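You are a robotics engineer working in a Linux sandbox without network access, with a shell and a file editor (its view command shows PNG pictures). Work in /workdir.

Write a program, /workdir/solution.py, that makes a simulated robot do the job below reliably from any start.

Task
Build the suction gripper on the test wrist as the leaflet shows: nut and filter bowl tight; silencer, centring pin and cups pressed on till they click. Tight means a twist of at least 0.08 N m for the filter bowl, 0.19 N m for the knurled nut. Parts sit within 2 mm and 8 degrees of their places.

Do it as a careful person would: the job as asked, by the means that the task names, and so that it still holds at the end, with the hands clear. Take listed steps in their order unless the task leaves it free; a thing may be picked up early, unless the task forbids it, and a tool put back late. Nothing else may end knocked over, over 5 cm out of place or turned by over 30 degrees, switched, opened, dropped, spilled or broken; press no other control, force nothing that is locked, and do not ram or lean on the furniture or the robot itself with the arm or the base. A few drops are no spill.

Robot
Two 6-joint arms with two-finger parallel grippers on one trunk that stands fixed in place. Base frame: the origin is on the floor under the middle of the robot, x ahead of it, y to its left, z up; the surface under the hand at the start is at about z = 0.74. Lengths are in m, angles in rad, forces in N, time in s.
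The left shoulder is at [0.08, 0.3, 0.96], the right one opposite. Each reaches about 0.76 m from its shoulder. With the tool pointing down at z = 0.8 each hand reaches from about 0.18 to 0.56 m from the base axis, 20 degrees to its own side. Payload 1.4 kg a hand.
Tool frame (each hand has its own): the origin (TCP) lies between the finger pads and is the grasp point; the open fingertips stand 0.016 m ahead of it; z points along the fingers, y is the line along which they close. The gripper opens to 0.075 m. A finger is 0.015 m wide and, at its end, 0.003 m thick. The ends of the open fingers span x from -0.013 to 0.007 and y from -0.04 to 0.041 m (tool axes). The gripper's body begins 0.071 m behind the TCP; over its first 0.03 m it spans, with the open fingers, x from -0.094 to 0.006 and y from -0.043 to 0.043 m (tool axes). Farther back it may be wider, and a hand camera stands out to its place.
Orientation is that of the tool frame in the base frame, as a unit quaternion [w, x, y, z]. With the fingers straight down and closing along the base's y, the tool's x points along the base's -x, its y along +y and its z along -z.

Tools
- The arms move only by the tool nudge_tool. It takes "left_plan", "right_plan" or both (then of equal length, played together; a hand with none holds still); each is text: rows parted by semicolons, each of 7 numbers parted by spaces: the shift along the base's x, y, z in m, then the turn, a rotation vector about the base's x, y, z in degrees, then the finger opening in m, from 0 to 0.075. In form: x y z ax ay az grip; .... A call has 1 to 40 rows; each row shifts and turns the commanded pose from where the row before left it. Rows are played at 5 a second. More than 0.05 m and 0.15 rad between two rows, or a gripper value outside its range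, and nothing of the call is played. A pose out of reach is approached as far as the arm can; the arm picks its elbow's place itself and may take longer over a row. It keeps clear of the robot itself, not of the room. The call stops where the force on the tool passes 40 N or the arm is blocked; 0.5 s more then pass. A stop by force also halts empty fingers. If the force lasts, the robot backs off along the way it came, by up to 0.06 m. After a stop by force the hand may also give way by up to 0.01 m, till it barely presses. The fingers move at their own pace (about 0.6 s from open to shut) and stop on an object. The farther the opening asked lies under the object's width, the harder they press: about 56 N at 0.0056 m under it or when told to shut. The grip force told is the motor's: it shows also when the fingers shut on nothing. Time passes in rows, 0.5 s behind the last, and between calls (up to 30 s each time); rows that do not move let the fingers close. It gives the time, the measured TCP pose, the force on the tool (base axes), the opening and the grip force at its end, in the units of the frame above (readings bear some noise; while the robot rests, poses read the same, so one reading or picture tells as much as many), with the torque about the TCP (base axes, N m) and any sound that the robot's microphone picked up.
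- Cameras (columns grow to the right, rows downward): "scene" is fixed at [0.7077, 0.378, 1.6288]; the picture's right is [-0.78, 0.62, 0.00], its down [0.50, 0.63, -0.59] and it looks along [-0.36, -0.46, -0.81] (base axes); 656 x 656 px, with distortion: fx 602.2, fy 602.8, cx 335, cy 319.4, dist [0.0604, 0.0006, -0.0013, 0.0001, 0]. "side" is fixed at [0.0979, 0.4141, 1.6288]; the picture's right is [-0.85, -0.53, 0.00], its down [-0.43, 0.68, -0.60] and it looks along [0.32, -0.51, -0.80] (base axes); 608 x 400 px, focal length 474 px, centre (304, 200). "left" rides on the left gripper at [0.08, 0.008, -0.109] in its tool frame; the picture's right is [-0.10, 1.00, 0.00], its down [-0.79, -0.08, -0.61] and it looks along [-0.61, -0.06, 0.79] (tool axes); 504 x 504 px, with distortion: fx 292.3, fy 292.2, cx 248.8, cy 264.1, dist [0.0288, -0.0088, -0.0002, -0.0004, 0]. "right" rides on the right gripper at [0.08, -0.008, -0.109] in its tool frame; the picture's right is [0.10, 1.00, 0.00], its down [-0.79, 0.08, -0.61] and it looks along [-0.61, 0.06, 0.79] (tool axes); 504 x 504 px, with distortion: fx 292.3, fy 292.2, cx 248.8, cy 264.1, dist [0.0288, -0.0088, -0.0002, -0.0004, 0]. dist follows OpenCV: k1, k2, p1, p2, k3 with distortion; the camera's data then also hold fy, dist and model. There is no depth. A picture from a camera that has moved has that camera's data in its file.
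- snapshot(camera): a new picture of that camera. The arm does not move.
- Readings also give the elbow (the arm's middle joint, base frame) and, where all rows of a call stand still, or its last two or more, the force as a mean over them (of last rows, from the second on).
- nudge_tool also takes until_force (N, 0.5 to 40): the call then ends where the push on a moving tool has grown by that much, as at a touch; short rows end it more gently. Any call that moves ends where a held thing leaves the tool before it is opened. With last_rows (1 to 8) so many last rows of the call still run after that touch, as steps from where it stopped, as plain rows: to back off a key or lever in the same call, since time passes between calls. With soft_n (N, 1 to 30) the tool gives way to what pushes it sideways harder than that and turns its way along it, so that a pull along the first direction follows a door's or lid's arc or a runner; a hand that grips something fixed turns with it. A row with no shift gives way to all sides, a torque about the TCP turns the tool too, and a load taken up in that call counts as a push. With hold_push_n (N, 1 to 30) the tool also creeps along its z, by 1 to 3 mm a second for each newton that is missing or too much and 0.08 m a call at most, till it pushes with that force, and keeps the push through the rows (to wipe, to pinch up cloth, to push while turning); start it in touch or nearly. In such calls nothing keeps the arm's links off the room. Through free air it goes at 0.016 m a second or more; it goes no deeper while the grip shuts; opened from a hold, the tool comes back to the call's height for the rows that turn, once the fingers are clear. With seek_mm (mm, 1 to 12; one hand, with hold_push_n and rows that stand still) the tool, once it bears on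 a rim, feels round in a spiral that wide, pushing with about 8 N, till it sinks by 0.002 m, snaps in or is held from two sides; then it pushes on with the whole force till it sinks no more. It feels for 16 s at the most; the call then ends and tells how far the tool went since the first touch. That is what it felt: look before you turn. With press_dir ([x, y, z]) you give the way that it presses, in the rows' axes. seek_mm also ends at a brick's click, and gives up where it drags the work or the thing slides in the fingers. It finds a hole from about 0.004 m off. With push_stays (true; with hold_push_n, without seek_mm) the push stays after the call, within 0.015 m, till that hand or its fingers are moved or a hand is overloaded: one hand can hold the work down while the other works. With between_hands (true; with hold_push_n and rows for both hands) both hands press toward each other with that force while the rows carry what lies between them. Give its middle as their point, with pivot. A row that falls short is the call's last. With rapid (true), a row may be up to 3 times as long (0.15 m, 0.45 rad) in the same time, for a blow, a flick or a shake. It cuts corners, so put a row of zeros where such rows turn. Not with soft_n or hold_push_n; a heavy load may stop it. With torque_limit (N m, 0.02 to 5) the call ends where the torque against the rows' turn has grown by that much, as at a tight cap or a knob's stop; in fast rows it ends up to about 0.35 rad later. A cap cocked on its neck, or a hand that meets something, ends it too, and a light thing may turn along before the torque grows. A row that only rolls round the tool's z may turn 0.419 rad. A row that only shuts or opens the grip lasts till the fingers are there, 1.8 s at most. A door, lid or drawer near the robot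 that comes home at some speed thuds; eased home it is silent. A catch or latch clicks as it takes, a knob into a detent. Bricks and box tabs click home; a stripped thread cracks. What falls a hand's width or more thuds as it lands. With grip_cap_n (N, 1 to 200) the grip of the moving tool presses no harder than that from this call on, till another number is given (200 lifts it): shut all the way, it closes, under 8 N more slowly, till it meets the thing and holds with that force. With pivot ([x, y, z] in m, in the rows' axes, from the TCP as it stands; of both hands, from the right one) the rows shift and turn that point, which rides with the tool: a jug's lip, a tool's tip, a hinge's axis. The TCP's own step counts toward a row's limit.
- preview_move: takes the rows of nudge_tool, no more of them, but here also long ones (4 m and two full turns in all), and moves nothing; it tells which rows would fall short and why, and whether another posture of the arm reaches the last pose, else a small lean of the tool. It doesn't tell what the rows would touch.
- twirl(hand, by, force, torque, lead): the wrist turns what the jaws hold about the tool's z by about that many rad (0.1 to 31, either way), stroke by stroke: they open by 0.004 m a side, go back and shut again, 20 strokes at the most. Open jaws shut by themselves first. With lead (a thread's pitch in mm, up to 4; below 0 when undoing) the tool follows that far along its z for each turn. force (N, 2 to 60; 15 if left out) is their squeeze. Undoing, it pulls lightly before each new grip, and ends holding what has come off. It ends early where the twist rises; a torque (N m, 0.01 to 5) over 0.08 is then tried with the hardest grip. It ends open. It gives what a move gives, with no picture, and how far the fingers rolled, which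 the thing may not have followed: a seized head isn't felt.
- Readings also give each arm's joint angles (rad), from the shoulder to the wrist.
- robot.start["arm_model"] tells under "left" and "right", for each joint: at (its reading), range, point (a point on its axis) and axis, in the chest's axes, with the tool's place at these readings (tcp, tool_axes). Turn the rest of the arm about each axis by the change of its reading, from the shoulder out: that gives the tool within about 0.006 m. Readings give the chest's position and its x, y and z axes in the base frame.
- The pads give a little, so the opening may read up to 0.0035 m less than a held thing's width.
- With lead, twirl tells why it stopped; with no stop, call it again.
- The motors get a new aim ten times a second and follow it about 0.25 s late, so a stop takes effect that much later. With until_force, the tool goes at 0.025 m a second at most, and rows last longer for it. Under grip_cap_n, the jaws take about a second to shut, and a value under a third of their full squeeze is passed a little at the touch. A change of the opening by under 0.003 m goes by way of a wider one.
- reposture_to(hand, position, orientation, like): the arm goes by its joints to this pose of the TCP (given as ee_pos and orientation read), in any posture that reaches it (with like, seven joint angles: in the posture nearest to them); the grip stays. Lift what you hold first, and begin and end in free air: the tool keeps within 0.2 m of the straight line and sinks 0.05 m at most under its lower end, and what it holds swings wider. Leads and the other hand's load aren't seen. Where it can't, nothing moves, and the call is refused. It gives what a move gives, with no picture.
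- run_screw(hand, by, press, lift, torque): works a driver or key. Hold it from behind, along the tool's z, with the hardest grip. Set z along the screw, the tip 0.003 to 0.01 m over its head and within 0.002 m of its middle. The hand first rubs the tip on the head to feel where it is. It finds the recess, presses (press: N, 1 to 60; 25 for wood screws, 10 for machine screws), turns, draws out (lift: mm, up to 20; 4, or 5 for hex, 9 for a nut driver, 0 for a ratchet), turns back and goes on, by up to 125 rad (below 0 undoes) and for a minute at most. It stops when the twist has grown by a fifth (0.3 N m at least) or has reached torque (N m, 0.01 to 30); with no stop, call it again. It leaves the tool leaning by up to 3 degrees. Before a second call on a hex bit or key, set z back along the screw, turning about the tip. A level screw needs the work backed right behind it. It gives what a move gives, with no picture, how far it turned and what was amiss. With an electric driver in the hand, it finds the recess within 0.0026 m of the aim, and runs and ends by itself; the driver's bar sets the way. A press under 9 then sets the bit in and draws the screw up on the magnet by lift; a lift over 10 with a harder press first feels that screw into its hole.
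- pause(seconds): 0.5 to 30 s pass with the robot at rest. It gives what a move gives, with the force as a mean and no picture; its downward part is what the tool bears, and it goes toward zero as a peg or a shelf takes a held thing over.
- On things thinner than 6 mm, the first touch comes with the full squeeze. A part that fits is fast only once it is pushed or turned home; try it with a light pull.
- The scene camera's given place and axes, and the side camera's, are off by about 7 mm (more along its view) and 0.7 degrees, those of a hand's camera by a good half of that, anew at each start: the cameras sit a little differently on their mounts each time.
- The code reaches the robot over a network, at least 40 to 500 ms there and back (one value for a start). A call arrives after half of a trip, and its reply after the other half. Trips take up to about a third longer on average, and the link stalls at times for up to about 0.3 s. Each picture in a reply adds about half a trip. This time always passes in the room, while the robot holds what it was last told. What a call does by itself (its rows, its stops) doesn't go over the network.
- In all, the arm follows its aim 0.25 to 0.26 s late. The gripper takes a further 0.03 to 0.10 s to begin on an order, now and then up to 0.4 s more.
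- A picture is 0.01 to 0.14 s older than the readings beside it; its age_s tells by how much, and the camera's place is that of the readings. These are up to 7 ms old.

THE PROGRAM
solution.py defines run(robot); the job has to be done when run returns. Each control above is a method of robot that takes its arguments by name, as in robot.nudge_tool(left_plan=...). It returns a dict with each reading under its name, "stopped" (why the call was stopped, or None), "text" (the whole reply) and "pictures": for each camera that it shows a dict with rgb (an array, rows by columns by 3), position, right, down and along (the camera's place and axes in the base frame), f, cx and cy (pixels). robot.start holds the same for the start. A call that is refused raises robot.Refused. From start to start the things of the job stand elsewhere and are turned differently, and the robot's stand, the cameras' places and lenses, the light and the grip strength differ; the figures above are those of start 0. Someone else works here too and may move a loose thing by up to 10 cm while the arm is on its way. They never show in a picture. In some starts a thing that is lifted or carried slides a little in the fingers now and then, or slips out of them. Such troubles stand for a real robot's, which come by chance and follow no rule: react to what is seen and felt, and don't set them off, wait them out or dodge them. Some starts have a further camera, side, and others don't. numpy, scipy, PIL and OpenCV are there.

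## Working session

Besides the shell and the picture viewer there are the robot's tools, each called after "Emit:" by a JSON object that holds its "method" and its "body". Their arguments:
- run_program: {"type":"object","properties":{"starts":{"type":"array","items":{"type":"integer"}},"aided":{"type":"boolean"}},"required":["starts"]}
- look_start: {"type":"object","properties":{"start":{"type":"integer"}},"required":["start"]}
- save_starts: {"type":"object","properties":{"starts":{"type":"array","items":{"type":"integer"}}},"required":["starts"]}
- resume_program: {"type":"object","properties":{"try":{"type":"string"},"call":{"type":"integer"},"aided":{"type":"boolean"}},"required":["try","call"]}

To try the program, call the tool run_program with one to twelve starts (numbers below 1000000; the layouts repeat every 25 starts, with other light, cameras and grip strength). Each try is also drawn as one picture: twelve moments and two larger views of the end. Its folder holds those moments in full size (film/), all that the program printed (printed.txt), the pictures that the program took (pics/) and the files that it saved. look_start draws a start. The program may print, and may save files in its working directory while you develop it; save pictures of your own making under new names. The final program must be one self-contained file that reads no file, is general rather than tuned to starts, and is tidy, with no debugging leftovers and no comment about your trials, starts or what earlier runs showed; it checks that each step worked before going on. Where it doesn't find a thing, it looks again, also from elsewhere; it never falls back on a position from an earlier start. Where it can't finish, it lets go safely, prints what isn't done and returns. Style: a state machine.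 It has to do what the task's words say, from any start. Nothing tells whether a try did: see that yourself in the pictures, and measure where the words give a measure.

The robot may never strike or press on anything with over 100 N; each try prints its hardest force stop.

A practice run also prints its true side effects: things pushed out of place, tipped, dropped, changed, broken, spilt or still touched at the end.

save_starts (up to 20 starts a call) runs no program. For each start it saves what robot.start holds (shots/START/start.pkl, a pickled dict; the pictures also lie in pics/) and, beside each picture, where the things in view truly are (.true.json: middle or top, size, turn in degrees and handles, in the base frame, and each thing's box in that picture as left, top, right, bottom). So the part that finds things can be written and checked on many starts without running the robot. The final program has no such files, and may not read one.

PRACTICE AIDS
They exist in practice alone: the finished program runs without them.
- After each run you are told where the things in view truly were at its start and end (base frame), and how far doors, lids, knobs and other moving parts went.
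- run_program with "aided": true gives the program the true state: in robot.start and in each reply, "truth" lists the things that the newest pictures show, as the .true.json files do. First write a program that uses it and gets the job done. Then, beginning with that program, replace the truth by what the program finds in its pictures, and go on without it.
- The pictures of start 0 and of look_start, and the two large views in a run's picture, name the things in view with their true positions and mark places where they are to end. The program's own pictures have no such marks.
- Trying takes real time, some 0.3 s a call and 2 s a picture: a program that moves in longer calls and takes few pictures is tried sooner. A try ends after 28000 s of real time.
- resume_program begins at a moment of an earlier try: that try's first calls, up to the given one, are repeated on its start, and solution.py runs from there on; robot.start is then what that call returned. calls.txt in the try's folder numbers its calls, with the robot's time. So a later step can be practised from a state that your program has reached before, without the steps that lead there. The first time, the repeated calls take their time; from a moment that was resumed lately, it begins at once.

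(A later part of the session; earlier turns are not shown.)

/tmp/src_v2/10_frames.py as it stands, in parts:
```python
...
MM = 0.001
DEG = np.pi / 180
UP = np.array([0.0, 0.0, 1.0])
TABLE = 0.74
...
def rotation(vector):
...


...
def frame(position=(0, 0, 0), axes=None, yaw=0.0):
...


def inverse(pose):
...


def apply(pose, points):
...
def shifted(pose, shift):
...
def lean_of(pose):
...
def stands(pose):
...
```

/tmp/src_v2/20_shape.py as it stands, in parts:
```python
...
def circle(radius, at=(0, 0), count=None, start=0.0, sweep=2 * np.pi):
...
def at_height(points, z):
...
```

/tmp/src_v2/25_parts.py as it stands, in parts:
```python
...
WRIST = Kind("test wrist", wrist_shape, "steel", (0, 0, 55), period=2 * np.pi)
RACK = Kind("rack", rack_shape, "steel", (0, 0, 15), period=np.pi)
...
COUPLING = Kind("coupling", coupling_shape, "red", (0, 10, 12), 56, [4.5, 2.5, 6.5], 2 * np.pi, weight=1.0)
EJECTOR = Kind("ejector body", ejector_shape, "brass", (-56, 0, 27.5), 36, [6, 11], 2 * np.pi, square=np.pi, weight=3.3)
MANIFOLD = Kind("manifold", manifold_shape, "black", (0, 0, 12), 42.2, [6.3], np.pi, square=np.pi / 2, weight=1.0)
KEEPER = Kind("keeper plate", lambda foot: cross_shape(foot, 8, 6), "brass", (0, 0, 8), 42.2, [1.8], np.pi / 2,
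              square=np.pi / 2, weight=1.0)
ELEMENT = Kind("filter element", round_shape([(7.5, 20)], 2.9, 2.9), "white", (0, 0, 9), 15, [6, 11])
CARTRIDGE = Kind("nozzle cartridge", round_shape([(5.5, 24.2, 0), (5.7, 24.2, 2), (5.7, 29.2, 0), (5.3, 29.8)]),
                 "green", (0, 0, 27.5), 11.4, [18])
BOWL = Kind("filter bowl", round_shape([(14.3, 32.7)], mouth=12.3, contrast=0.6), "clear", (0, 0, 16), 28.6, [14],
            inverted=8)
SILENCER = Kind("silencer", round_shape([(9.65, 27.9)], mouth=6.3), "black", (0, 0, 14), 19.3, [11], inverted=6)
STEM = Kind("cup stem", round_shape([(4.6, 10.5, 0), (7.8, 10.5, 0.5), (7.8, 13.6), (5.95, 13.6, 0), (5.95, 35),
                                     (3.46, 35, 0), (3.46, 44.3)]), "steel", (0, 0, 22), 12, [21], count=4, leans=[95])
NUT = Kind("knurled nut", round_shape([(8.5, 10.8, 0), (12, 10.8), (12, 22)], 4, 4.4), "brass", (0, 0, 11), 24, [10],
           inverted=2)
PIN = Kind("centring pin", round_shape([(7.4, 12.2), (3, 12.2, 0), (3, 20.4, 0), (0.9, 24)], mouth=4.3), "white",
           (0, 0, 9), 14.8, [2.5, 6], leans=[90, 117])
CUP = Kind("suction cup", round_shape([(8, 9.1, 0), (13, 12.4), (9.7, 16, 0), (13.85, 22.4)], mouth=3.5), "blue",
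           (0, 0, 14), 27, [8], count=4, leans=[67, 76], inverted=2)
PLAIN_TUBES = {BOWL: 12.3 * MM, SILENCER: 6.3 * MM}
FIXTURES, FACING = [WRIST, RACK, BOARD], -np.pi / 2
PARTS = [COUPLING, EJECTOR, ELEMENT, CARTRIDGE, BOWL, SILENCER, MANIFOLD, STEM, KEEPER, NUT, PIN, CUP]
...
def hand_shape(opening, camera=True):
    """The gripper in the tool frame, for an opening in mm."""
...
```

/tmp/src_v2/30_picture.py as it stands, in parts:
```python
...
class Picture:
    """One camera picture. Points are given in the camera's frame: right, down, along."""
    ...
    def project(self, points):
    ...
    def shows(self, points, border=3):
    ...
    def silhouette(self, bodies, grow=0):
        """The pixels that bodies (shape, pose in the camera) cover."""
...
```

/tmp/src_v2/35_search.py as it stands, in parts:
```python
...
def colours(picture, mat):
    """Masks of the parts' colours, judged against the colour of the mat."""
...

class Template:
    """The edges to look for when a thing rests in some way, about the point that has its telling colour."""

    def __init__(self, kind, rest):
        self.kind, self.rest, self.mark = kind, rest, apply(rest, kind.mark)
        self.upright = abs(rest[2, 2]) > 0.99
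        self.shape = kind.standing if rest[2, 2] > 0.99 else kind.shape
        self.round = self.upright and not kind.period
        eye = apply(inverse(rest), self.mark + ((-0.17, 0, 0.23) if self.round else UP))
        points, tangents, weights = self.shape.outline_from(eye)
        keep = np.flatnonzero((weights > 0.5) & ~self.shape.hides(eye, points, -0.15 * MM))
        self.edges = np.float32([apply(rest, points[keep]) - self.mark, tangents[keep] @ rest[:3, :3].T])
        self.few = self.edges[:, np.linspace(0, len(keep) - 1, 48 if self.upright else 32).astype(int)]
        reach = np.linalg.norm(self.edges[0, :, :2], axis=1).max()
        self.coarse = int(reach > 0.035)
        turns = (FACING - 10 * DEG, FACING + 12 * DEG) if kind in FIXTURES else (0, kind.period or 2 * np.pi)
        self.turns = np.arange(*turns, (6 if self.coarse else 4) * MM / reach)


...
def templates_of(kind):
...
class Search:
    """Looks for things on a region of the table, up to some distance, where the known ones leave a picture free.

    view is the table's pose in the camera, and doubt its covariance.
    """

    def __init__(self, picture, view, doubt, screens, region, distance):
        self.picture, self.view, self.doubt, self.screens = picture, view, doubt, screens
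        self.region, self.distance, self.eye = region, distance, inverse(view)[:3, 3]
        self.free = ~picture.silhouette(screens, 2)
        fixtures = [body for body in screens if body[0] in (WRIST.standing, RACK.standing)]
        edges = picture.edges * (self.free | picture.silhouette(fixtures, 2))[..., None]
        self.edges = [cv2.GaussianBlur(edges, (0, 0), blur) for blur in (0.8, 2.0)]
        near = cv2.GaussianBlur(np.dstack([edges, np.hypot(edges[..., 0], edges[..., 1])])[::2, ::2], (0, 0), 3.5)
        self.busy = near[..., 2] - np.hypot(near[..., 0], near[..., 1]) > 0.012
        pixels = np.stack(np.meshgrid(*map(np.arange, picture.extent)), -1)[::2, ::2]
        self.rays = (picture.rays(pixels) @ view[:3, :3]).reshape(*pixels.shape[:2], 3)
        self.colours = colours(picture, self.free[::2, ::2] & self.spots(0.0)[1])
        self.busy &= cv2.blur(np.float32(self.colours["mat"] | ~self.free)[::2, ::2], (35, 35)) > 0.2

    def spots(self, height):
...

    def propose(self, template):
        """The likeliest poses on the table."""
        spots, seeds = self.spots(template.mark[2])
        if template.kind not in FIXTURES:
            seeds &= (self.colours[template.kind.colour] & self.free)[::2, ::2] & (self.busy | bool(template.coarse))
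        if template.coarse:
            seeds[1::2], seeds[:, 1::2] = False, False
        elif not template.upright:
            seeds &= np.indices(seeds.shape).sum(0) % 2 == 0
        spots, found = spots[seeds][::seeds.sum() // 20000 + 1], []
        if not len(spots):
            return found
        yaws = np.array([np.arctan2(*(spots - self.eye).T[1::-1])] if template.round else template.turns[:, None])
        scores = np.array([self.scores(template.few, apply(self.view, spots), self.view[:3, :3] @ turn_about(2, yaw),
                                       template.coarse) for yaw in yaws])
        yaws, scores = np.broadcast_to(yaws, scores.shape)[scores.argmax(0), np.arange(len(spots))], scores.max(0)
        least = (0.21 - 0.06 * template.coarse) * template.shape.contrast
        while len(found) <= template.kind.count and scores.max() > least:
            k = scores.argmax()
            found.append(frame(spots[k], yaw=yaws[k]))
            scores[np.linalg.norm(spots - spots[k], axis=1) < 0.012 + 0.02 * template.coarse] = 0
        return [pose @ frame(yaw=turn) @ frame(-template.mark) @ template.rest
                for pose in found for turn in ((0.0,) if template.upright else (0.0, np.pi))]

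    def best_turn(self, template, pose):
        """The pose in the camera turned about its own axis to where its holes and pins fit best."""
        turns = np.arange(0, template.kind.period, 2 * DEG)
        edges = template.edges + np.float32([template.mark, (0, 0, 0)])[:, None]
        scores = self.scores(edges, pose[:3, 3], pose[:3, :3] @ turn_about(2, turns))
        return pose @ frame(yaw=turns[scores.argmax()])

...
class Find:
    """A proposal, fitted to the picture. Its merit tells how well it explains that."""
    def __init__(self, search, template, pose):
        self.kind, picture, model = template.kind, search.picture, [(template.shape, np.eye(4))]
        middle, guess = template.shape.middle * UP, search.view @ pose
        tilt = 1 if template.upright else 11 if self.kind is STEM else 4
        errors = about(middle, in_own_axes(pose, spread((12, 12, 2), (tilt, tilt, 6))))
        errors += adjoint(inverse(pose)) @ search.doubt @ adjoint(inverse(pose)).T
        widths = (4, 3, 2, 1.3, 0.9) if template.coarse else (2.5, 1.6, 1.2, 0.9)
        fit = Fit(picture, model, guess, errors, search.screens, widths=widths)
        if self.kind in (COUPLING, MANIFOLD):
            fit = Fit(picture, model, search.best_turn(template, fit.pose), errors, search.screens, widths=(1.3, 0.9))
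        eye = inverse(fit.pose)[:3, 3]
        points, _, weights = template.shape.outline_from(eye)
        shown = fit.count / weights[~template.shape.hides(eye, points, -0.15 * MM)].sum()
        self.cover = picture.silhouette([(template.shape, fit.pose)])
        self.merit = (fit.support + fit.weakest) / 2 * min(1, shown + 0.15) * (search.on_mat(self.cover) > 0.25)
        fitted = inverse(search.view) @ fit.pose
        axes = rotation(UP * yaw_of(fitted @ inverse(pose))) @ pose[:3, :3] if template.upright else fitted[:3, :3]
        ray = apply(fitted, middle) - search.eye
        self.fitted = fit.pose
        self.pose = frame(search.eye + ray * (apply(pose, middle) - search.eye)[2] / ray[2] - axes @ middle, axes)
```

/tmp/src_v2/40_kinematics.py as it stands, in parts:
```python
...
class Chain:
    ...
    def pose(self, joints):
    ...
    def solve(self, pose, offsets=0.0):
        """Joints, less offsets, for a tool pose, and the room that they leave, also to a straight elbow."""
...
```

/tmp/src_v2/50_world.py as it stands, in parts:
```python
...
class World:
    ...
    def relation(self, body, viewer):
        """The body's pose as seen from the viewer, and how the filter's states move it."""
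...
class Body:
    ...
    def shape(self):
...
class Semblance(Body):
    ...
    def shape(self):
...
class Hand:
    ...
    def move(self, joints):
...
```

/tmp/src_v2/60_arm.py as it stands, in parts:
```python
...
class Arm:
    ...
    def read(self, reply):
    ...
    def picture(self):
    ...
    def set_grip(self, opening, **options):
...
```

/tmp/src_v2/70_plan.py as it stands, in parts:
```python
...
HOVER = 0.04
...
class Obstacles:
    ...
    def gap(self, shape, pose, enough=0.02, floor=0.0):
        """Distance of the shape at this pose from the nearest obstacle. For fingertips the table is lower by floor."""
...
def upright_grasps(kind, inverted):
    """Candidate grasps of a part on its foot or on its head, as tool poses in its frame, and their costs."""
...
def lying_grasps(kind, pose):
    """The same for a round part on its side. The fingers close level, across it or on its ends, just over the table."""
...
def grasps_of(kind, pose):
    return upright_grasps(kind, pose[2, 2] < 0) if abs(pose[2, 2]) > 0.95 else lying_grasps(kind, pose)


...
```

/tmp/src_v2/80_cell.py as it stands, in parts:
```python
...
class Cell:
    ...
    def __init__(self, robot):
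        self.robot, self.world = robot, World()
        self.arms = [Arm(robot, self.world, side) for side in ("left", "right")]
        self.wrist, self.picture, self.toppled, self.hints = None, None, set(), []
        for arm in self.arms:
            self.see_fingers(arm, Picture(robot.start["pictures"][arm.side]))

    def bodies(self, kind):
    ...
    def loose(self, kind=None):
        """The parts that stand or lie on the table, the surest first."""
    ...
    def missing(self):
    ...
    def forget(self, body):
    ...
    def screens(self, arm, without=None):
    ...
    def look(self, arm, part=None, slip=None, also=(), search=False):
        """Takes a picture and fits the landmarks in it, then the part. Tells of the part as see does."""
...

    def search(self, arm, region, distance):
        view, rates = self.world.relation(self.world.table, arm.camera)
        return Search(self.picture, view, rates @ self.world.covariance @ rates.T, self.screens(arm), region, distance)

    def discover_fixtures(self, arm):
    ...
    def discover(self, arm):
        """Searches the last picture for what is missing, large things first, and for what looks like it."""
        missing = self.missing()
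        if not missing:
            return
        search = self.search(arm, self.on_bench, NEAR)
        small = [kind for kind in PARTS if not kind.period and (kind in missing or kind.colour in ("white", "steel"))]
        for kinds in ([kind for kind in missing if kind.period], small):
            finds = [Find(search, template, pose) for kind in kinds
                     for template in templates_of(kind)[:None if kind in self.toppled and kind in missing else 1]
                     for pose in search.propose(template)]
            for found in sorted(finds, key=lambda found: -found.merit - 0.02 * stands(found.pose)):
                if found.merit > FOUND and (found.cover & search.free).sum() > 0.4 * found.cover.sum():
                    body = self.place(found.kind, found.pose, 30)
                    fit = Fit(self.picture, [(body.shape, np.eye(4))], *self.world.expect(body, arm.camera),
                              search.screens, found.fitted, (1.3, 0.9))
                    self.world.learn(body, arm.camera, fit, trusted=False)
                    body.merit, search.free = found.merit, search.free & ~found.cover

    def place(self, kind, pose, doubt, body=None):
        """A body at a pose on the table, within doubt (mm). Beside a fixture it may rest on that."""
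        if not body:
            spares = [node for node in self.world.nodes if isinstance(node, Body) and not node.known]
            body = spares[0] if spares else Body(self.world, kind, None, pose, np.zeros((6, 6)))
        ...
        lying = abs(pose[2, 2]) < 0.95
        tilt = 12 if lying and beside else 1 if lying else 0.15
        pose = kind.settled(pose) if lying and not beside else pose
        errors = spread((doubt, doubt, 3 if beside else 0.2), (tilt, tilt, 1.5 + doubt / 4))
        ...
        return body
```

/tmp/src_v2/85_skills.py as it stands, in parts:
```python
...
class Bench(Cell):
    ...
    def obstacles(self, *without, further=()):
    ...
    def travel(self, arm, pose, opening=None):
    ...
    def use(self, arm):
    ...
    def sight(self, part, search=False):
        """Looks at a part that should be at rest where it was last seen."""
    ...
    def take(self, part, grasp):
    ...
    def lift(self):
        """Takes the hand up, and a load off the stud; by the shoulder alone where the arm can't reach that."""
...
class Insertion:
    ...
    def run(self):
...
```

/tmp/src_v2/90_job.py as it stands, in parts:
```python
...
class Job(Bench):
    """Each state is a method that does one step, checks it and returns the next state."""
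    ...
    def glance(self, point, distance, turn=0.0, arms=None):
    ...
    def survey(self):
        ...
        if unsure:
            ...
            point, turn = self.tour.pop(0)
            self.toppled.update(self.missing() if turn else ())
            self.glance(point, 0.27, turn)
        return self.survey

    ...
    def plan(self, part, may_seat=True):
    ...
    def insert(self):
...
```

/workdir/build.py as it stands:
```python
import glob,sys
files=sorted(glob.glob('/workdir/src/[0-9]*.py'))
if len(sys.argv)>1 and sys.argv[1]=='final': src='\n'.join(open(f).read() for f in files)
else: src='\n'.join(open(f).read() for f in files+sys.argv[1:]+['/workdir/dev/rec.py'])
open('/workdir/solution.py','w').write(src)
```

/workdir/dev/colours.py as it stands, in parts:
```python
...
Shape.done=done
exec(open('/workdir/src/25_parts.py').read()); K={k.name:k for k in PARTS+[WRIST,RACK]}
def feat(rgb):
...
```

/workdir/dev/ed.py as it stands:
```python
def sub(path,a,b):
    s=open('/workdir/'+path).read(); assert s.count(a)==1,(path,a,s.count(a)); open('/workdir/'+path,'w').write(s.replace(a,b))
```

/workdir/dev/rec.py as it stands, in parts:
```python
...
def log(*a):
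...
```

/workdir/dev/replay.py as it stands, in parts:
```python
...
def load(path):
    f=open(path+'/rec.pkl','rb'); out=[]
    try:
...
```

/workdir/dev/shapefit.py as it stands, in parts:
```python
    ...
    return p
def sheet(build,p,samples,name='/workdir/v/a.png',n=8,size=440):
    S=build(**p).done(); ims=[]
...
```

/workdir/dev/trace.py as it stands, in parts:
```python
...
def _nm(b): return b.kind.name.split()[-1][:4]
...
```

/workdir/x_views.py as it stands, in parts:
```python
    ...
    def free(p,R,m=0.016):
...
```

```bash
cd /workdir && ls runs/034_start207/film runs/034_start207/pics | grep png | tr '\n' ' ' | cut -c1-1200; head -130 runs/034_start207/calls.txt | awk '{printf "%s%s ",$1,substr($4,1,1)}'; python - <<'E'
import cv2,numpy as np
S=[211,212,213,215,216,218,222,224,235,209,202,207]
import glob,json
tiles=[]
WY={211:-.103,212:-.003,213:-.003,215:-.003,216:.097,218:.047,222:-.003,224:-.303,235:-.303,209:-.353,202:-.203,207:-.053}
for s in S:
    fs=sorted(glob.glob(f'/workdir/runs/034_start{s}/pics/*.png'),key=lambda f:int(f.split('/')[-1].split('_')[0])); f=fs[-1]
    d=json.load(open(f[:-3]+'json')); im=cv2.imread(f); p=np.array([.443 if s==209 else .493,WY[s],.865])-d['position']
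    u=d['cx']+d['f']*(p@d['right'])/(p@d['along']); v=d['cy']+d['f']*(p@d['down'])/(p@d['along'])
    t=cv2.getRectSubPix(im,(320,260),(float(u),float(v)))[::-1,::-1].copy(); cv2.putText(t,str(s),(4,18),0,.6,(0,255,255),2); tiles.append(t)
cv2.imwrite('/workdir/v/ends034.png',np.vstack([np.hstack(tiles[k:k+4]) for k in (0,4,8)]))
E
```

```text
00_0s.png 01_41s.png 02_93s.png 03_136s.png 04_196s.png 05_325s.png 06_451s.png 07_692s.png 08_814s.png 09_950s.png 10_1173s.png 11_1353s.png 000_left.png 000_right.png 000_scene.png 000_side.png 013_right.png 016_right.png 018_right.png 025_left.png 027_left.png 030_left.png 032_left.png 035_left.png 037_left.png 040_left.png 042_left.png 045_left.png 047_left.png 050_left.png 052_left.png 055_left.png 057_left.png 064_right.png 066_right.png 069_right.png 071_right.png 074_right.png 076_right.png 079_right.png 081_right.png 084_right.png 086_right.png 093_left.png 095_left.png 098_left.png 100_left.png 103_left.png 105_left.png 111_right.png 114_right.png 116_right.png 119_right.png 123_right.png 126_right.png 128_right.png 130_right.png 133_right.png 135_right.png 137_right.png 140_right.png 142_right.png 144_right.png 150_left.png 152_left.png 155_left.png 160_right.png 163_right.png 165_right.png 167_right.png 169_right.png 172_right.png 177_left.png 183_right.png 185_right.png 188_right.png 193_left.png 195_left.png 198_left.png 200_left.png 206_right.png 208_right.png 210_right.png 212_right.png 218_left.png 220_left.png 226_right.png 228_right.png 234_left.png 236_left.png 
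1p 2r 3p 4r 5p 6r 7n 8p 9r 10n 11s 12n 13s 14n 15s 16n 17p 18r 19n 20s 21n 22s 23n 24s 25n 26s 27n 28s 29n 30s 31n 32s 33n 34s 35n 36s 37n 38s 39n 40s 41n 42s 43n 44s 45n 46s 47n 48p 49r 50n 51s 52n 53s 54n 55s 56n 57s 58n 59s 60n 61s 62n 63s 64n 65s 66n 67s 68n 69s 70n 71p 72r 73n 74s 75n 76s 77n 78s 79n 80s 81n 82s 83n 84s 85n 86p 87r 88n 89s 90n 91s 92n 93s 94n 95s 96n 97n 98n 99s 100n 101s 102n 103s 104n 105s 106n 107s 108n 109s 110n 111s 112n 113s 114n 115s 116n 117s 118n 119p 120r 121n 122s 123n 124s 125n 126s 127n 128p 129r 130n 
```

View /workdir/v/ends034.png

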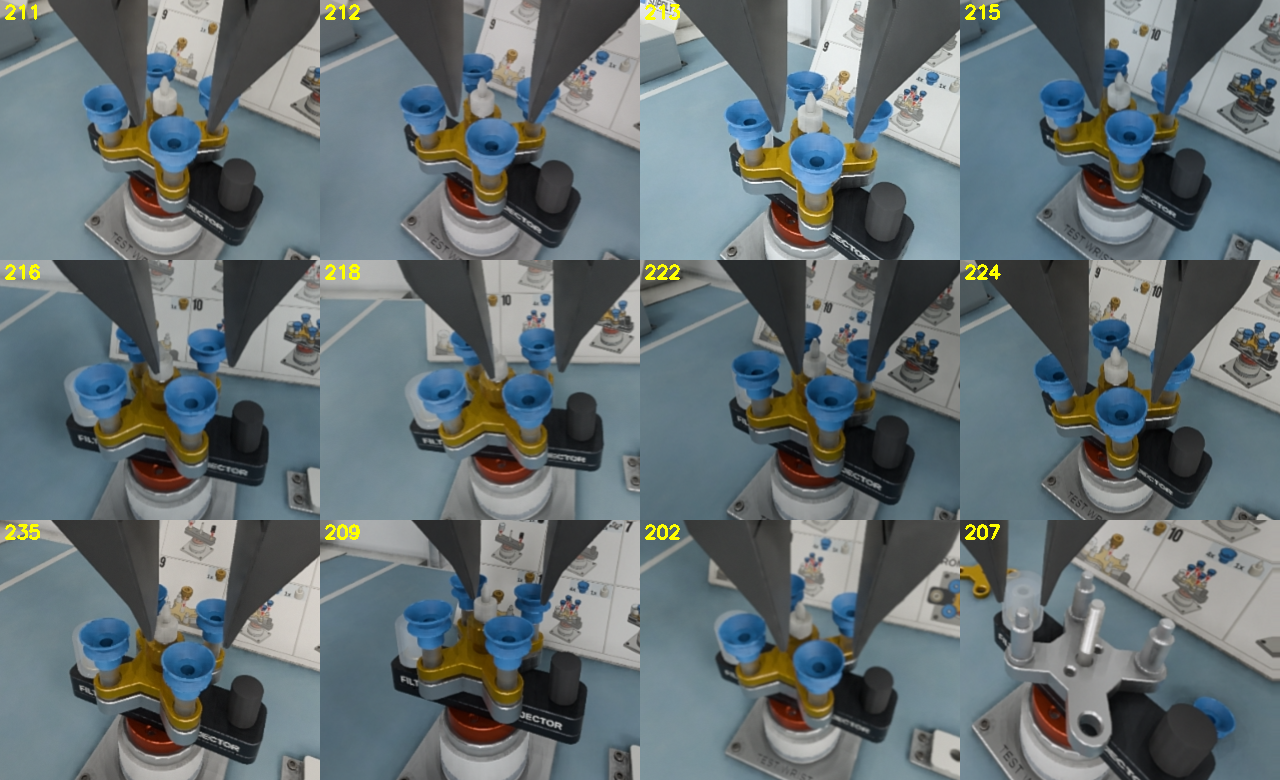

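```bash
cd /workdir && export OMP_NUM_THREADS=1 OPENBLAS_NUM_THREADS=1 && cat > dev/picreplay.py <<'E'
"""survey replay from a try's saved pictures alone"""
exec(open('/workdir/core.py').read())
import glob,os
def pics(run):
    out=[]
    for f in sorted(glob.glob(f'/workdir/runs/{run}/pics/*.png'),key=lambda f:int(os.path.basename(f).split('_')[0])):
        n,cam=os.path.basename(f)[:-4].split('_')
        if cam in ('left','right'): out.append((int(n),cam,f))
    return out
def data(f): return dict(json.load(open(f[:-3]+'json')),rgb=cv2.imread(f)[...,::-1].copy())
class PR:
    class Refused(Exception): pass
    def __init__(s,run):
        s.start=pickle.load(open('/workdir/shots/%s/start.pkl'%run.split('start')[1],'rb'))
    def pause(s,**k): return s.start
    reposture_to=pause
    def snapshot(s,camera): return dict(pictures={camera:data(s.f)})
def step(c,cam,f,opening=0.0,search=True):
    arm=c.arms[cam=='right']; c.robot.f=f; c.arm=arm; arm.opening=opening; arm.hand.shape=hand_shape(opening/MM,camera=False); c.look(arm,search=search); return arm
E
python - <<'E'
exec(open('/workdir/dev/picreplay.py').read())
tiles=[]
for n,cam,f in pics('034_start207'):
    if n>300: break
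    p=Picture(data(f)); q=apply(inverse(p.pose),(.523,-.118,.751))
    if p.shows(q,20) and q[2]<.36:
        t=cv2.resize(cv2.getRectSubPix(p.rgb[...,::-1].copy(),(80,70),tuple(map(float,p.project(q))))[::-1,::-1],None,fx=2,fy=2,interpolation=cv2.INTER_CUBIC); cv2.putText(t,'%d %.2f'%(n,np.linalg.norm(q)),(2,12),0,.45,(0,255,255),1); tiles.append(t)
tiles+= [tiles[0]*0]*(-len(tiles)%9)
cv2.imwrite('/workdir/v/a.png',np.vstack([np.hstack(tiles[k:k+9]) for k in range(0,len(tiles),9)]))
E
```

```text
(no output)
```

View /workdir/v/a.png

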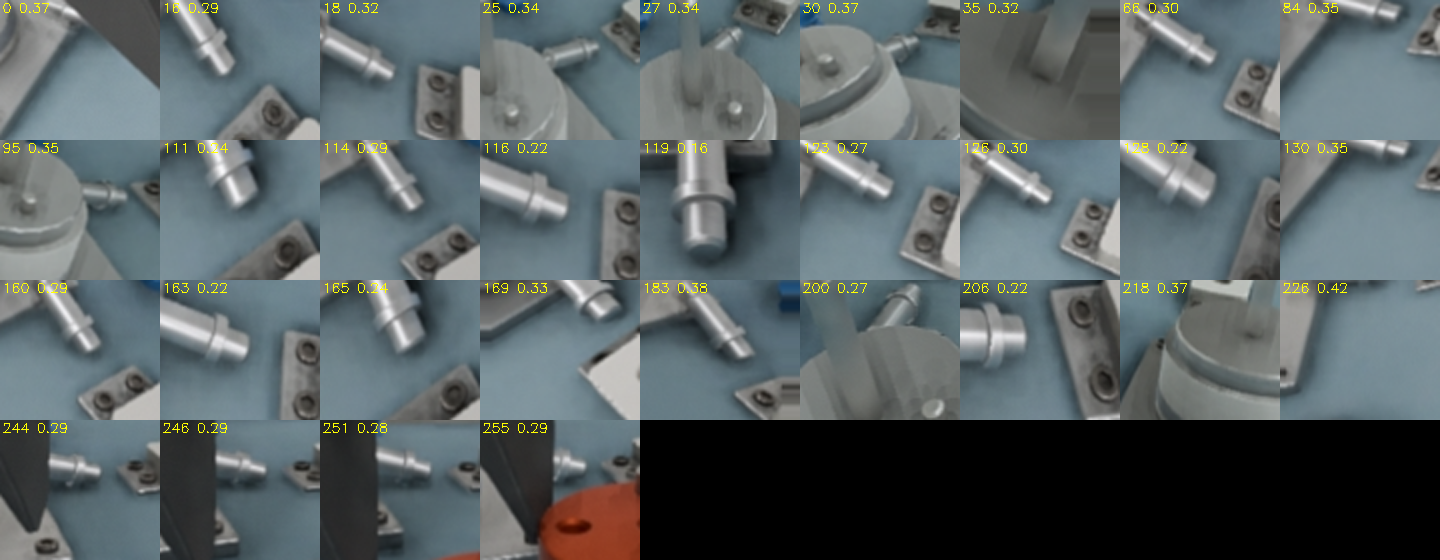

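Emit:
{"method": "save_starts", "body": {"starts": [207,218]}}

```text
shots/207: start.pkl, pics/000_scene.true.json, pics/000_right.true.json, pics/000_left.true.json, pics/000_side.true.json
shots/218: start.pkl, pics/000_scene.true.json, pics/000_right.true.json, pics/000_left.true.json, pics/000_side.true.json
```

```bash
cd /workdir && export OMP_NUM_THREADS=1 OPENBLAS_NUM_THREADS=1 && grep -h -B1 -A22 '"cup stem"' shots/207/pics/000_side.true.json | tr -d ' \n' | grep -o '"centre":\[0.523[^}]*' | cut -c1-200; cat > /tmp/p1.py <<'E'
exec(open('/workdir/dev/picreplay.py').read())
run='034_start207'; c=Job(PR(run)); X=np.array([.523,-.118,.751])
ds=lambda pose:'%s lean %d az %d'%(((apply(pose,STEM.shape.middle)-X)*1e3).round(),lean_of(pose)/DEG,np.degrees(np.arctan2(pose[1,2],pose[0,2])))
_F=Find.__init__
def F(s,search,t,pose):
    _F(s,search,t,pose)
    if s.kind is STEM and s.merit>.3 and np.linalg.norm(s.pose[:2,3]-X[:2])<.04: print('     find %.2f'%s.merit,ds(shifted(s.pose,UP*TABLE)))
Find.__init__=F
for n,cam,f in pics(run):
    if n==0: continue
    if n>210: break
    if n>=93: c.toppled.add(STEM)
    near=[b for b in c.loose() if np.linalg.norm(b.pose[:3,3]-X)<.035]
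    for b in near: b.fit=None
    step(c,cam,f,.026 if n==119 else 0)
    for b in set(near+[b for b in c.loose() if np.linalg.norm(b.pose[:3,3]-X)<.035]):
        print(n,b.kind.name,b.known,b.sure,b.hits,ds(b.pose),'%.2f %.2f %d %d'%(b.fit.support,b.fit.weakest,b.fit.count,b.fit.surprise) if b.fit and b in near else '')
E
python /tmp/p1.py
```

```text
"centre":[0.523,-0.118,0.751],"size":[0.016,0.016,0.045],"yaw":11.0,"tilt":73,"foot_top_z":[0.734,0.768],"box":[229,196,235,206]
     find 0.31 [-3. -0. -4.] lean 82 az 89
     find 0.30 [-3. -1. -4.] lean 89 az -87
     find 0.44 [ 0.  3. -4.] lean 84 az 83
     find 0.38 [-0.  2. -4.] lean 101 az -89
114 cup stem True False 0 [ 0.  3. -4.] lean 84 az 83 
     find 0.37 [-1. -0. -4.] lean 80 az 85
     find 0.33 [-1. -2. -4.] lean 91 az -95
116 cup stem False False -1 [ 0.  3. -4.] lean 84 az 83 0.36 0.19 163 6
     find 0.38 [-0.  1. -4.] lean 83 az 83
     find 0.53 [-0.  0. -4.] lean 99 az -91
123 cup stem True False 0 [-1.  0. -3.] lean 100 az -90 
126 cup stem True True 1 [-2. -0. -1.] lean 100 az -90 0.47 0.45 148 3
128 cup stem True True 0 [-2. -0. -1.] lean 100 az -90 0.34 0.31 157 1
130 cup stem True True 1 [-3. -1.  0.] lean 100 az -90 0.42 0.30 146 0
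133 cup stem True True 1 [-3. -1.  0.] lean 100 az -90 
135 cup stem True True 1 [-3. -1.  0.] lean 100 az -90 
137 cup stem True True 1 [-3. -1.  0.] lean 100 az -90 
140 cup stem True True 2 [-3. -1.  0.] lean 100 az -90 0.47 0.37 151 0
142 cup stem True True 3 [-3. -1.  0.] lean 100 az -90 0.37 0.34 131 0
144 cup stem True True 3 [-3. -1.  0.] lean 100 az -90 
150 cup stem True True 3 [-3. -1.  0.] lean 100 az -90 0.00 0.00 0 0
152 cup stem True True 3 [-3. -1.  0.] lean 100 az -90 
155 cup stem True True 3 [-3. -1.  0.] lean 100 az -90 0.00 0.00 0 0
160 cup stem True True 2 [-3. -1.  0.] lean 100 az -90 0.35 0.30 149 0
163 cup stem True True 1 [-3. -1.  0.] lean 100 az -90 0.34 0.27 147 0
165 cup stem True True 0 [-3. -1.  0.] lean 100 az -90 0.33 0.28 155 0
167 cup stem True True 1 [-3. -1.  0.] lean 100 az -90 0.39 0.30 147 0
169 cup stem True True 0 [-3. -1.  0.] lean 100 az -90 0.26 0.23 152 1
172 cup stem True True 0 [-3. -1.  0.] lean 100 az -90 
177 cup stem True True 0 [-3. -1.  0.] lean 100 az -90 0.00 0.00 0 0
183 cup stem True True 1 [-3. -1.  0.] lean 100 az -90 0.38 0.35 142 0
185 cup stem True True 1 [-3. -1.  0.] lean 100 az -90 0.00 0.00 0 0
188 cup stem True True 1 [-3. -1.  0.] lean 100 az -90 
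193 cup stem True True 1 [-3. -1.  0.] lean 100 az -90 
195 cup stem True True 1 [-3. -1.  0.] lean 100 az -90 
198 cup stem True True 1 [-3. -0.  0.] lean 100 az -90 
200 cup stem True True 1 [-3. -1.  0.] lean 100 az -90 0.35 0.32 66 0
206 cup stem True True 1 [-3. -1.  0.] lean 100 az -90 0.00 0.00 0 0
208 cup stem True True 2 [-3. -0.  0.] lean 100 az -90 0.43 0.36 72 0
210 cup stem True True 2 [-3. -0.  0.] lean 100 az -90 
```

```bash
cd /workdir && export OMP_NUM_THREADS=1 OPENBLAS_NUM_THREADS=1 && ls runs/*/rec.pkl | tr '\n' ' ' | sed 's/runs\///g; s/\/rec.pkl//g'; echo; python - <<'E'
import sys
sys.path.insert(0,'/workdir/dev')
from ed import sub
sub('src/25_parts.py','''FIXTURES, FACING =''','''LEDGES = [(WRIST, (0.055, 0.04985), 7.6 * MM), (RACK, (0.113, 0.018), 3.8 * MM), (RACK, (0.1, 0.017), 15 * MM)]
FIXTURES, FACING =''')
sub('src/35_search.py','''class Template:
''','''def propped(shape, pose, ground):
    """The pose in which a thing comes to rest on uneven ground: it tips as long as that lowers its middle."""
    tips = np.array([np.eye(3)] + [rotation(way) for way in at_height(circle(1.5 * DEG, count=24), 0)])
    middle, turn = apply(pose, shape.middle * UP), np.eye(3)
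    for _ in range(20):
        points = (apply(pose, np.vstack([shape.skin, shape.corners])) - middle) @ (tips @ turn).swapaxes(1, 2)
        heights = (ground(points + middle) - points[..., 2]).max(1)
        turn = tips[heights.argmin()] @ turn
        if not heights.argmin():
            break
    return frame(np.r_[middle[:2], heights.min()], turn) @ frame(-middle) @ pose


class Template:
''')
sub('src/35_search.py','''    view is the table's pose in the camera, and doubt its covariance.
    """

    def __init__(self, picture, view, doubt, screens, region, distance):
        self.picture, self.view, self.doubt, self.screens = picture, view, doubt, screens
        self.region, self.distance, self.eye = region, distance, inverse(view)[:3, 3]
        self.free = ~picture.silhouette(screens, 2)
        fixtures = [body for body in screens if body[0] in (WRIST.standing, RACK.standing)]
        edges = picture.edges * (self.free | picture.silhouette(fixtures, 2))[..., None]
''','''    view is the table's pose in the camera, and doubt its covariance. ground gives the height of the fixtures' ledges.
    """

    def __init__(self, picture, view, doubt, screens, region, distance, ground):
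        self.picture, self.view, self.doubt, self.screens = picture, view, doubt, screens
        self.region, self.distance, self.ground, self.eye = region, distance, ground, inverse(view)[:3, 3]
        self.free = ~picture.silhouette(screens, 2)
        self.bare = ~picture.silhouette([body for body in screens if body[0] not in (WRIST.standing, RACK.standing)], 2)
        edges = picture.edges * self.bare[..., None]
''')
sub('src/35_search.py','''    def propose(self, template):
        """The likeliest poses on the table."""
        spots, seeds = self.spots(template.mark[2])
        if template.kind not in FIXTURES:
''','''    def propose(self, template, level=0.0):
        """The likeliest poses on the table, or on the ledge of that level."""
        spots, seeds = self.spots(level + template.mark[2])
        if level:
            seeds &= (self.colours[template.kind.colour] & self.bare)[::2, ::2] & (self.ground(spots) == level)
        elif template.kind not in FIXTURES:
''')
sub('src/35_search.py','''    def best_turn(self''','''    def finds(self, template, levels):
        """The fitted proposals. Those that reach over a ledge's edge are fitted again, propped on it."""
        finds = [Find(self, template, pose) for level in levels for pose in self.propose(template, level)]
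        shape = template.kind.shape
        for pose in [found.pose for found in finds if found.support > 0.25]:
            rest = pose
            for _ in range(2):
                rest = propped(shape, self.in_line(shape, pose, rest), self.ground)
            if self.raised(shape, rest) and np.abs(apply(rest - pose, shape.corners)).max() > 1.5 * MM:
                finds.append(Find(self, template, self.in_line(shape, pose, rest)))
        return finds

    def raised(self, shape, pose):
        return self.ground(apply(pose, shape.skin)).any()

    def in_line(self, shape, seen, pose):
        """The pose shifted level, till the picture shows its middle where it shows that of the seen one."""
        ray, middle = (apply(place, shape.middle * UP) - self.eye for place in (seen, pose))
        return shifted(pose, ray * middle[2] / ray[2] - middle)

    def best_turn(self''')
sub('src/35_search.py','''        tilt = 1 if template.upright else 11 if self.kind is STEM else 4
''','''        tilt = 1 if abs(pose[2, 2]) > 0.999 else 11 if self.kind is STEM else 4
''')
sub('src/35_search.py','''        self.merit = (fit.support + fit.weakest) / 2 * min(1, shown + 0.15) * (search.on_mat(self.cover) > 0.25)
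''','''        self.support = (fit.support + fit.weakest) / 2 * min(1, shown + 0.15)
''')
sub('src/35_search.py','''        ray = apply(fitted, middle) - search.eye
        self.fitted = fit.pose
        self.pose = frame(search.eye + ray * (apply(pose, middle) - search.eye)[2] / ray[2] - axes @ middle, axes)
''','''        self.fitted = fit.pose
        self.pose = search.in_line(template.shape, fitted, frame(apply(pose, middle) - axes @ middle, axes))
        on_mat = search.on_mat(self.cover) > 0.25 and search.free[self.cover].sum() > 0.4 * self.cover.sum()
        self.merit = self.support if on_mat else (self.support - 0.1) * search.raised(template.shape, self.pose)
''')
sub('src/80_cell.py','''    def search(self, arm, region, distance):
        view, rates = self.world.relation(self.world.table, arm.camera)
        return Search(self.picture, view, rates @ self.world.covariance @ rates.T, self.screens(arm), region, distance)
''','''    def ground(self, points):
        """How high the fixtures' ledges stand under points in the table's frame."""
        heights = np.zeros(points.shape[:-1])
        for kind, extent, level in LEDGES:
            for fixture in self.bodies(kind):
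                within = np.abs(apply(inverse(fixture.pose) @ self.world.table.pose, points)[..., :2]) < extent
                heights[within.all(-1)] = level
        return heights

    def search(self, arm, region, distance):
        view, rates = self.world.relation(self.world.table, arm.camera)
        doubt = rates @ self.world.covariance @ rates.T
        return Search(self.picture, view, doubt, self.screens(arm), region, distance, self.ground)
''')
sub('src/80_cell.py','''            finds = [Find(search, template, pose) for kind in kinds
                     for template in templates_of(kind)[:None if kind in self.toppled and kind in missing else 1]
                     for pose in search.propose(template)]
''','''            finds = []
            for kind in kinds:
                levels = [0.0] + [level for _, _, level in LEDGES if kind in missing and kind in self.strayed]
                for template in templates_of(kind)[:None if kind in missing and kind in self.toppled else 1]:
                    finds += search.finds(template, levels)
''')
sub('src/80_cell.py','''(found.cover & search.free).sum() > 0.4 * found.cover.sum():''','''search.bare[found.cover].sum() > 0.5 * found.cover.sum():''')
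sub('src/80_cell.py','''                    body.merit, search.free = found.merit, search.free & ~found.cover
''','''                    body.merit, search.free[found.cover], search.bare[found.cover] = found.merit, False, False
''')
sub('src/80_cell.py','self.wrist, self.picture, self.toppled, self.hints = None, None, set(), []','self.wrist, self.picture, self.toppled, self.strayed, self.hints = None, None, set(), set(), []')
sub('src/80_cell.py','''        tilt = 12 if lying and beside else 1 if lying else 0.15
''','''        tilt = 5 if beside and abs(pose[2, 2]) < 0.999 else 1 if lying else 0.15
''')
sub('src/90_job.py','''            self.toppled.update(self.missing() if turn else ())
''','''            self.strayed.update(self.missing() if turn else ())
            self.toppled |= self.strayed
''')
E
python /tmp/p1.py
```

```text
011_start0 011_start13 012_start22 012_start4 012_start7 013_start5 013_start8 014_start0 015_start0 016_start5 017_start21 018_start21 019_start16 020_start1 020_start10 020_start11 020_start14 020_start18 020_start19 020_start2 020_start20 020_start24 020_start6 020_start7 020_start9 022_start13 023_start13 033_start210 
     find 0.31 [-3. -0. -4.] lean 82 az 89
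     find 0.30 [-3. -1. -4.] lean 89 az -87
     find 0.49 [-4. -0. -1.] lean 74 az 90
     find 0.32 [-4. -1. -0.] lean 116 az -84
111 cup stem True False 0 [-4. -2.  2.] lean 74 az 90 
114 cup stem True True 1 [-4. -1.  1.] lean 74 az 90 0.44 0.33 151 0
116 cup stem True True 2 [-4. -1.  1.] lean 74 az 90 0.46 0.33 157 0
119 cup stem True True 3 [-4. -1.  1.] lean 73 az 90 0.49 0.37 143 1
123 cup stem True True 3 [-4. -1.  1.] lean 73 az 90 0.45 0.33 160 0
126 cup stem True True 3 [-4. -1.  1.] lean 73 az 90 0.41 0.35 148 0
128 cup stem True True 3 [-4. -1.  1.] lean 73 az 90 0.48 0.34 148 0
130 cup stem True True 3 [-4. -1.  1.] lean 73 az 90 0.49 0.44 149 0
133 cup stem True True 3 [-4. -1.  1.] lean 73 az 90 
135 cup stem True True 3 [-4. -1.  1.] lean 73 az 90 
137 cup stem True True 3 [-4. -1.  1.] lean 73 az 90 
140 cup stem True True 3 [-4. -1.  1.] lean 73 az 90 0.54 0.48 153 0
142 cup stem True True 3 [-4. -1.  1.] lean 73 az 90 0.35 0.28 146 0
144 cup stem True True 3 [-4. -1.  1.] lean 73 az 90 
150 cup stem True True 3 [-4. -1.  1.] lean 73 az 90 0.00 0.00 0 0
152 cup stem True True 3 [-4. -1.  1.] lean 73 az 90 
155 cup stem True True 3 [-4. -1.  1.] lean 73 az 90 0.00 0.00 0 0
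160 cup stem True True 3 [-4. -1.  1.] lean 73 az 90 0.36 0.26 151 0
163 cup stem True True 3 [-4. -1.  1.] lean 73 az 90 0.48 0.35 157 0
165 cup stem True True 3 [-4. -1.  1.] lean 73 az 90 0.49 0.39 148 0
167 cup stem True True 3 [-4. -1.  1.] lean 73 az 90 0.49 0.41 145 0
169 cup stem True True 3 [-4. -1.  1.] lean 73 az 90 0.50 0.41 143 0
172 cup stem True True 3 [-4. -1.  1.] lean 73 az 90 
177 cup stem True True 3 [-4. -1.  1.] lean 73 az 90 0.00 0.00 0 0
183 cup stem True True 3 [-4. -1.  1.] lean 73 az 90 0.47 0.36 151 0
185 cup stem True True 3 [-4. -1.  1.] lean 73 az 90 0.00 0.00 0 0
188 cup stem True True 3 [-4. -1.  1.] lean 73 az 90 
193 cup stem True True 3 [-4. -1.  1.] lean 73 az 90 
195 cup stem True True 3 [-4. -1.  1.] lean 73 az 90 
198 cup stem True True 3 [-4. -1.  1.] lean 73 az 90 
200 cup stem True True 3 [-4. -1.  1.] lean 73 az 90 0.52 0.44 79 1
206 cup stem True True 3 [-4. -1.  1.] lean 73 az 90 0.00 0.00 0 0
208 cup stem True True 3 [-4. -1.  1.] lean 73 az 90 0.39 0.36 91 0
210 cup stem True True 3 [-4. -1.  1.] lean 73 az 90 
```

```bash
cd /workdir && export OMP_NUM_THREADS=1 OPENBLAS_NUM_THREADS=1 && python - <<'E'
import sys
sys.path.insert(0,'/workdir/dev')
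from ed import sub
sub('src/70_plan.py','''    return upright_grasps(kind, pose[2, 2] < 0) if abs(pose[2, 2]) > 0.95 else lying_grasps(kind, pose)''','''    return upright_grasps(kind, pose[2, 2] < 0) if kind.period or abs(pose[2, 2]) > 0.95 else lying_grasps(kind, pose)''')
E
cat > dev/drops5.py <<'E'
CAP=420
class Job(Job):
    """experiment: drop parts on the wrist's plate or the rack, find them, put them aside"""
    def tr(self,kind,at):
        T=sorted([t for t in REC.truth if t['name']==kind.name],key=lambda t:np.linalg.norm(t['centre'][:2]-at[:2]))[:1]
        return [((np.array(t['centre'])-self.wrist.pose[:3,3])*1000).round().astype(int).tolist()+[t['tilt']] for t in T]
    def choose(self):
        d=self.__dict__; W=self.wrist.pose[:3,3]
        rng=d.setdefault('rng',np.random.default_rng(int(abs(self.robot.start['truth'][0]['centre'][0]*1000+self.robot.start['truth'][1]['yaw']))))
        if 'todo' not in d:
            K=[MANIFOLD,KEEPER,COUPLING,EJECTOR,MANIFOLD,KEEPER,STEM,NUT,CUP,BOWL,SILENCER,PIN,CARTRIDGE,ELEMENT]
            self.todo=[K[k] for k in rng.permutation(len(K))]; self.want=[p for p in self.loose() if not stands(p.pose) and p.sure]; self.tries=0
            log('===== RESULT survey',[k.name for k in self.missing()],[(p.kind.name,round(lean_of(p.pose)/DEG)) for p in self.want])
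        self.attempts=0; self.early=[]; self.seat=None
        self.want=[p for p in self.want if p.known and p.parent is self.world.table and not p.relays]
        if self.want and self.tries<4:
            self.tries+=1; self.part=self.want[0]; self.move=self.plan(self.part,False)
            if self.move.arm: return self.approach
            log('===== RESULT   no plan')
        self.want=[]; self.tries=self.setbacks=0; self.snags=[]
        if not self.todo: return None
        ps=[p for p in self.loose(self.todo.pop(0)) if stands(p.pose) and p.sure]
        if not ps: return self.choose
        part=self.part=min(ps,key=lambda p:abs(p.pose[0,3]-.42)); kind=part.kind
        self.move=self.plan(part,False)
        if not self.move.arm: return self.choose
        self.toppled=set(); self.strayed=set()
        self.use(self.move.arm); self.travel(self.arm,shifted(part.pose@self.move.grasp,UP*HOVER),self.move.opening); self.sight(part); self.take(part,self.move.grasp); arm=self.arm; ob=self.obstacles()
        rack=rng.random()<.45
        for k in range(200):
            if rack and k<100: at=apply(self.bodies(RACK)[0].pose,(rng.uniform(-.1,.05),rng.uniform(-.008,.008)-(rng.uniform(0,.03) if kind.period else 0),.035))
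            else:
                a=rng.uniform(np.pi*.4,np.pi*1.6); r=.037+kind.width/2+rng.uniform(0,.02 if kind.period else .008); at=W+(r*np.cos(a),r*np.sin(a),rng.choice([.04,.07,.1,.13]))
            goal=frame(at,rotation(UP*rng.uniform(-1.2,1.2))@part.pose[:3,:3])@inverse(part.local)
            if arm.hand.solve(goal)[1]>.1 and ob.gap(hand_shape(round(kind.width/MM+4)),goal)>.01 and ob.gap(kind.shape,goal@part.local)>.004: break
        with contextlib.suppress(Trouble): self.travel(arm,goal)
        at=part.pose[:3,3].copy()
        arm.set_grip(min(kind.width+.004,.075)); arm.set_grip(0.0)
        self.forget(part); arm.load=self.part=None; self.hints=[]; self.lift(); self.unseen=.05; self.strayed={kind}; old=[(b,b.pose) for b in self.loose()]
        new=lambda:[b for b in self.loose() if not any(b is o and np.linalg.norm((b.pose-p)[:3,3])<.01 for o,p in old) or b is part]
        for turn in (0,.6,-.6,0):
            self.glance(apply(new()[0].pose,new()[0].shape.middle*UP) if new() else np.r_[at[:2],TABLE],.22 if new() else .27,turn)
            if any(b.sure and b.kind is kind and b.right_way>=.8 for b in new()): break
        log('===== RESULT',_nm(type('K',(),dict(kind=kind))),'true',self.tr(kind,at),'found',[(_nm(b),b.sure,((apply(b.pose,b.shape.middle*UP)-W)*1000).round().astype(int).tolist(),round(lean_of(b.pose)/DEG),round(float(b.merit),2)) for b in new()])
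        self.unseen=0.0; self.want=[b for b in new() if b.sure and b.kind is kind and self.ground(apply(b.local,kind.shape.skin)).any()]
        return self.choose
    def relay(self):
        r=super().relay(); log('===== RESULT   put aside',self.tr(self.part.kind,self.part.pose[:3,3]),round(lean_of(self.part.pose)/DEG)); return r
E
python build.py dev/trace.py dev/drops5.py && timeout 200 python dev/mock.py 5; grep -E "RESULT|BUG|TROUBLE" /tmp/mock/log.txt | head -8 | cut -c1-150
```

```text
calls 294 sim 395.3 cpu 22
22 21.4 ===== RESULT survey [] []
46 56.8 ===== RESULT bowl true [[112, -116, 17, 0]] found []
70 89.8 ===== RESULT plat true [[60, 261, 4, 0]] found []
91 119.6 ===== RESULT mani true [[-203, 192, 6, 0]] found []
115 155.2 ===== RESULT cup true [[-104, -49, 11, 0]] found []
136 182.0 ===== RESULT coup true [[-129, 55, 9, 0]] found []
157 212.8 ===== RESULT sile true [[-234, -31, 14, 0]] found []
178 242.2 ===== RESULT cart true [[-215, -292, 15, 0]] found []
```

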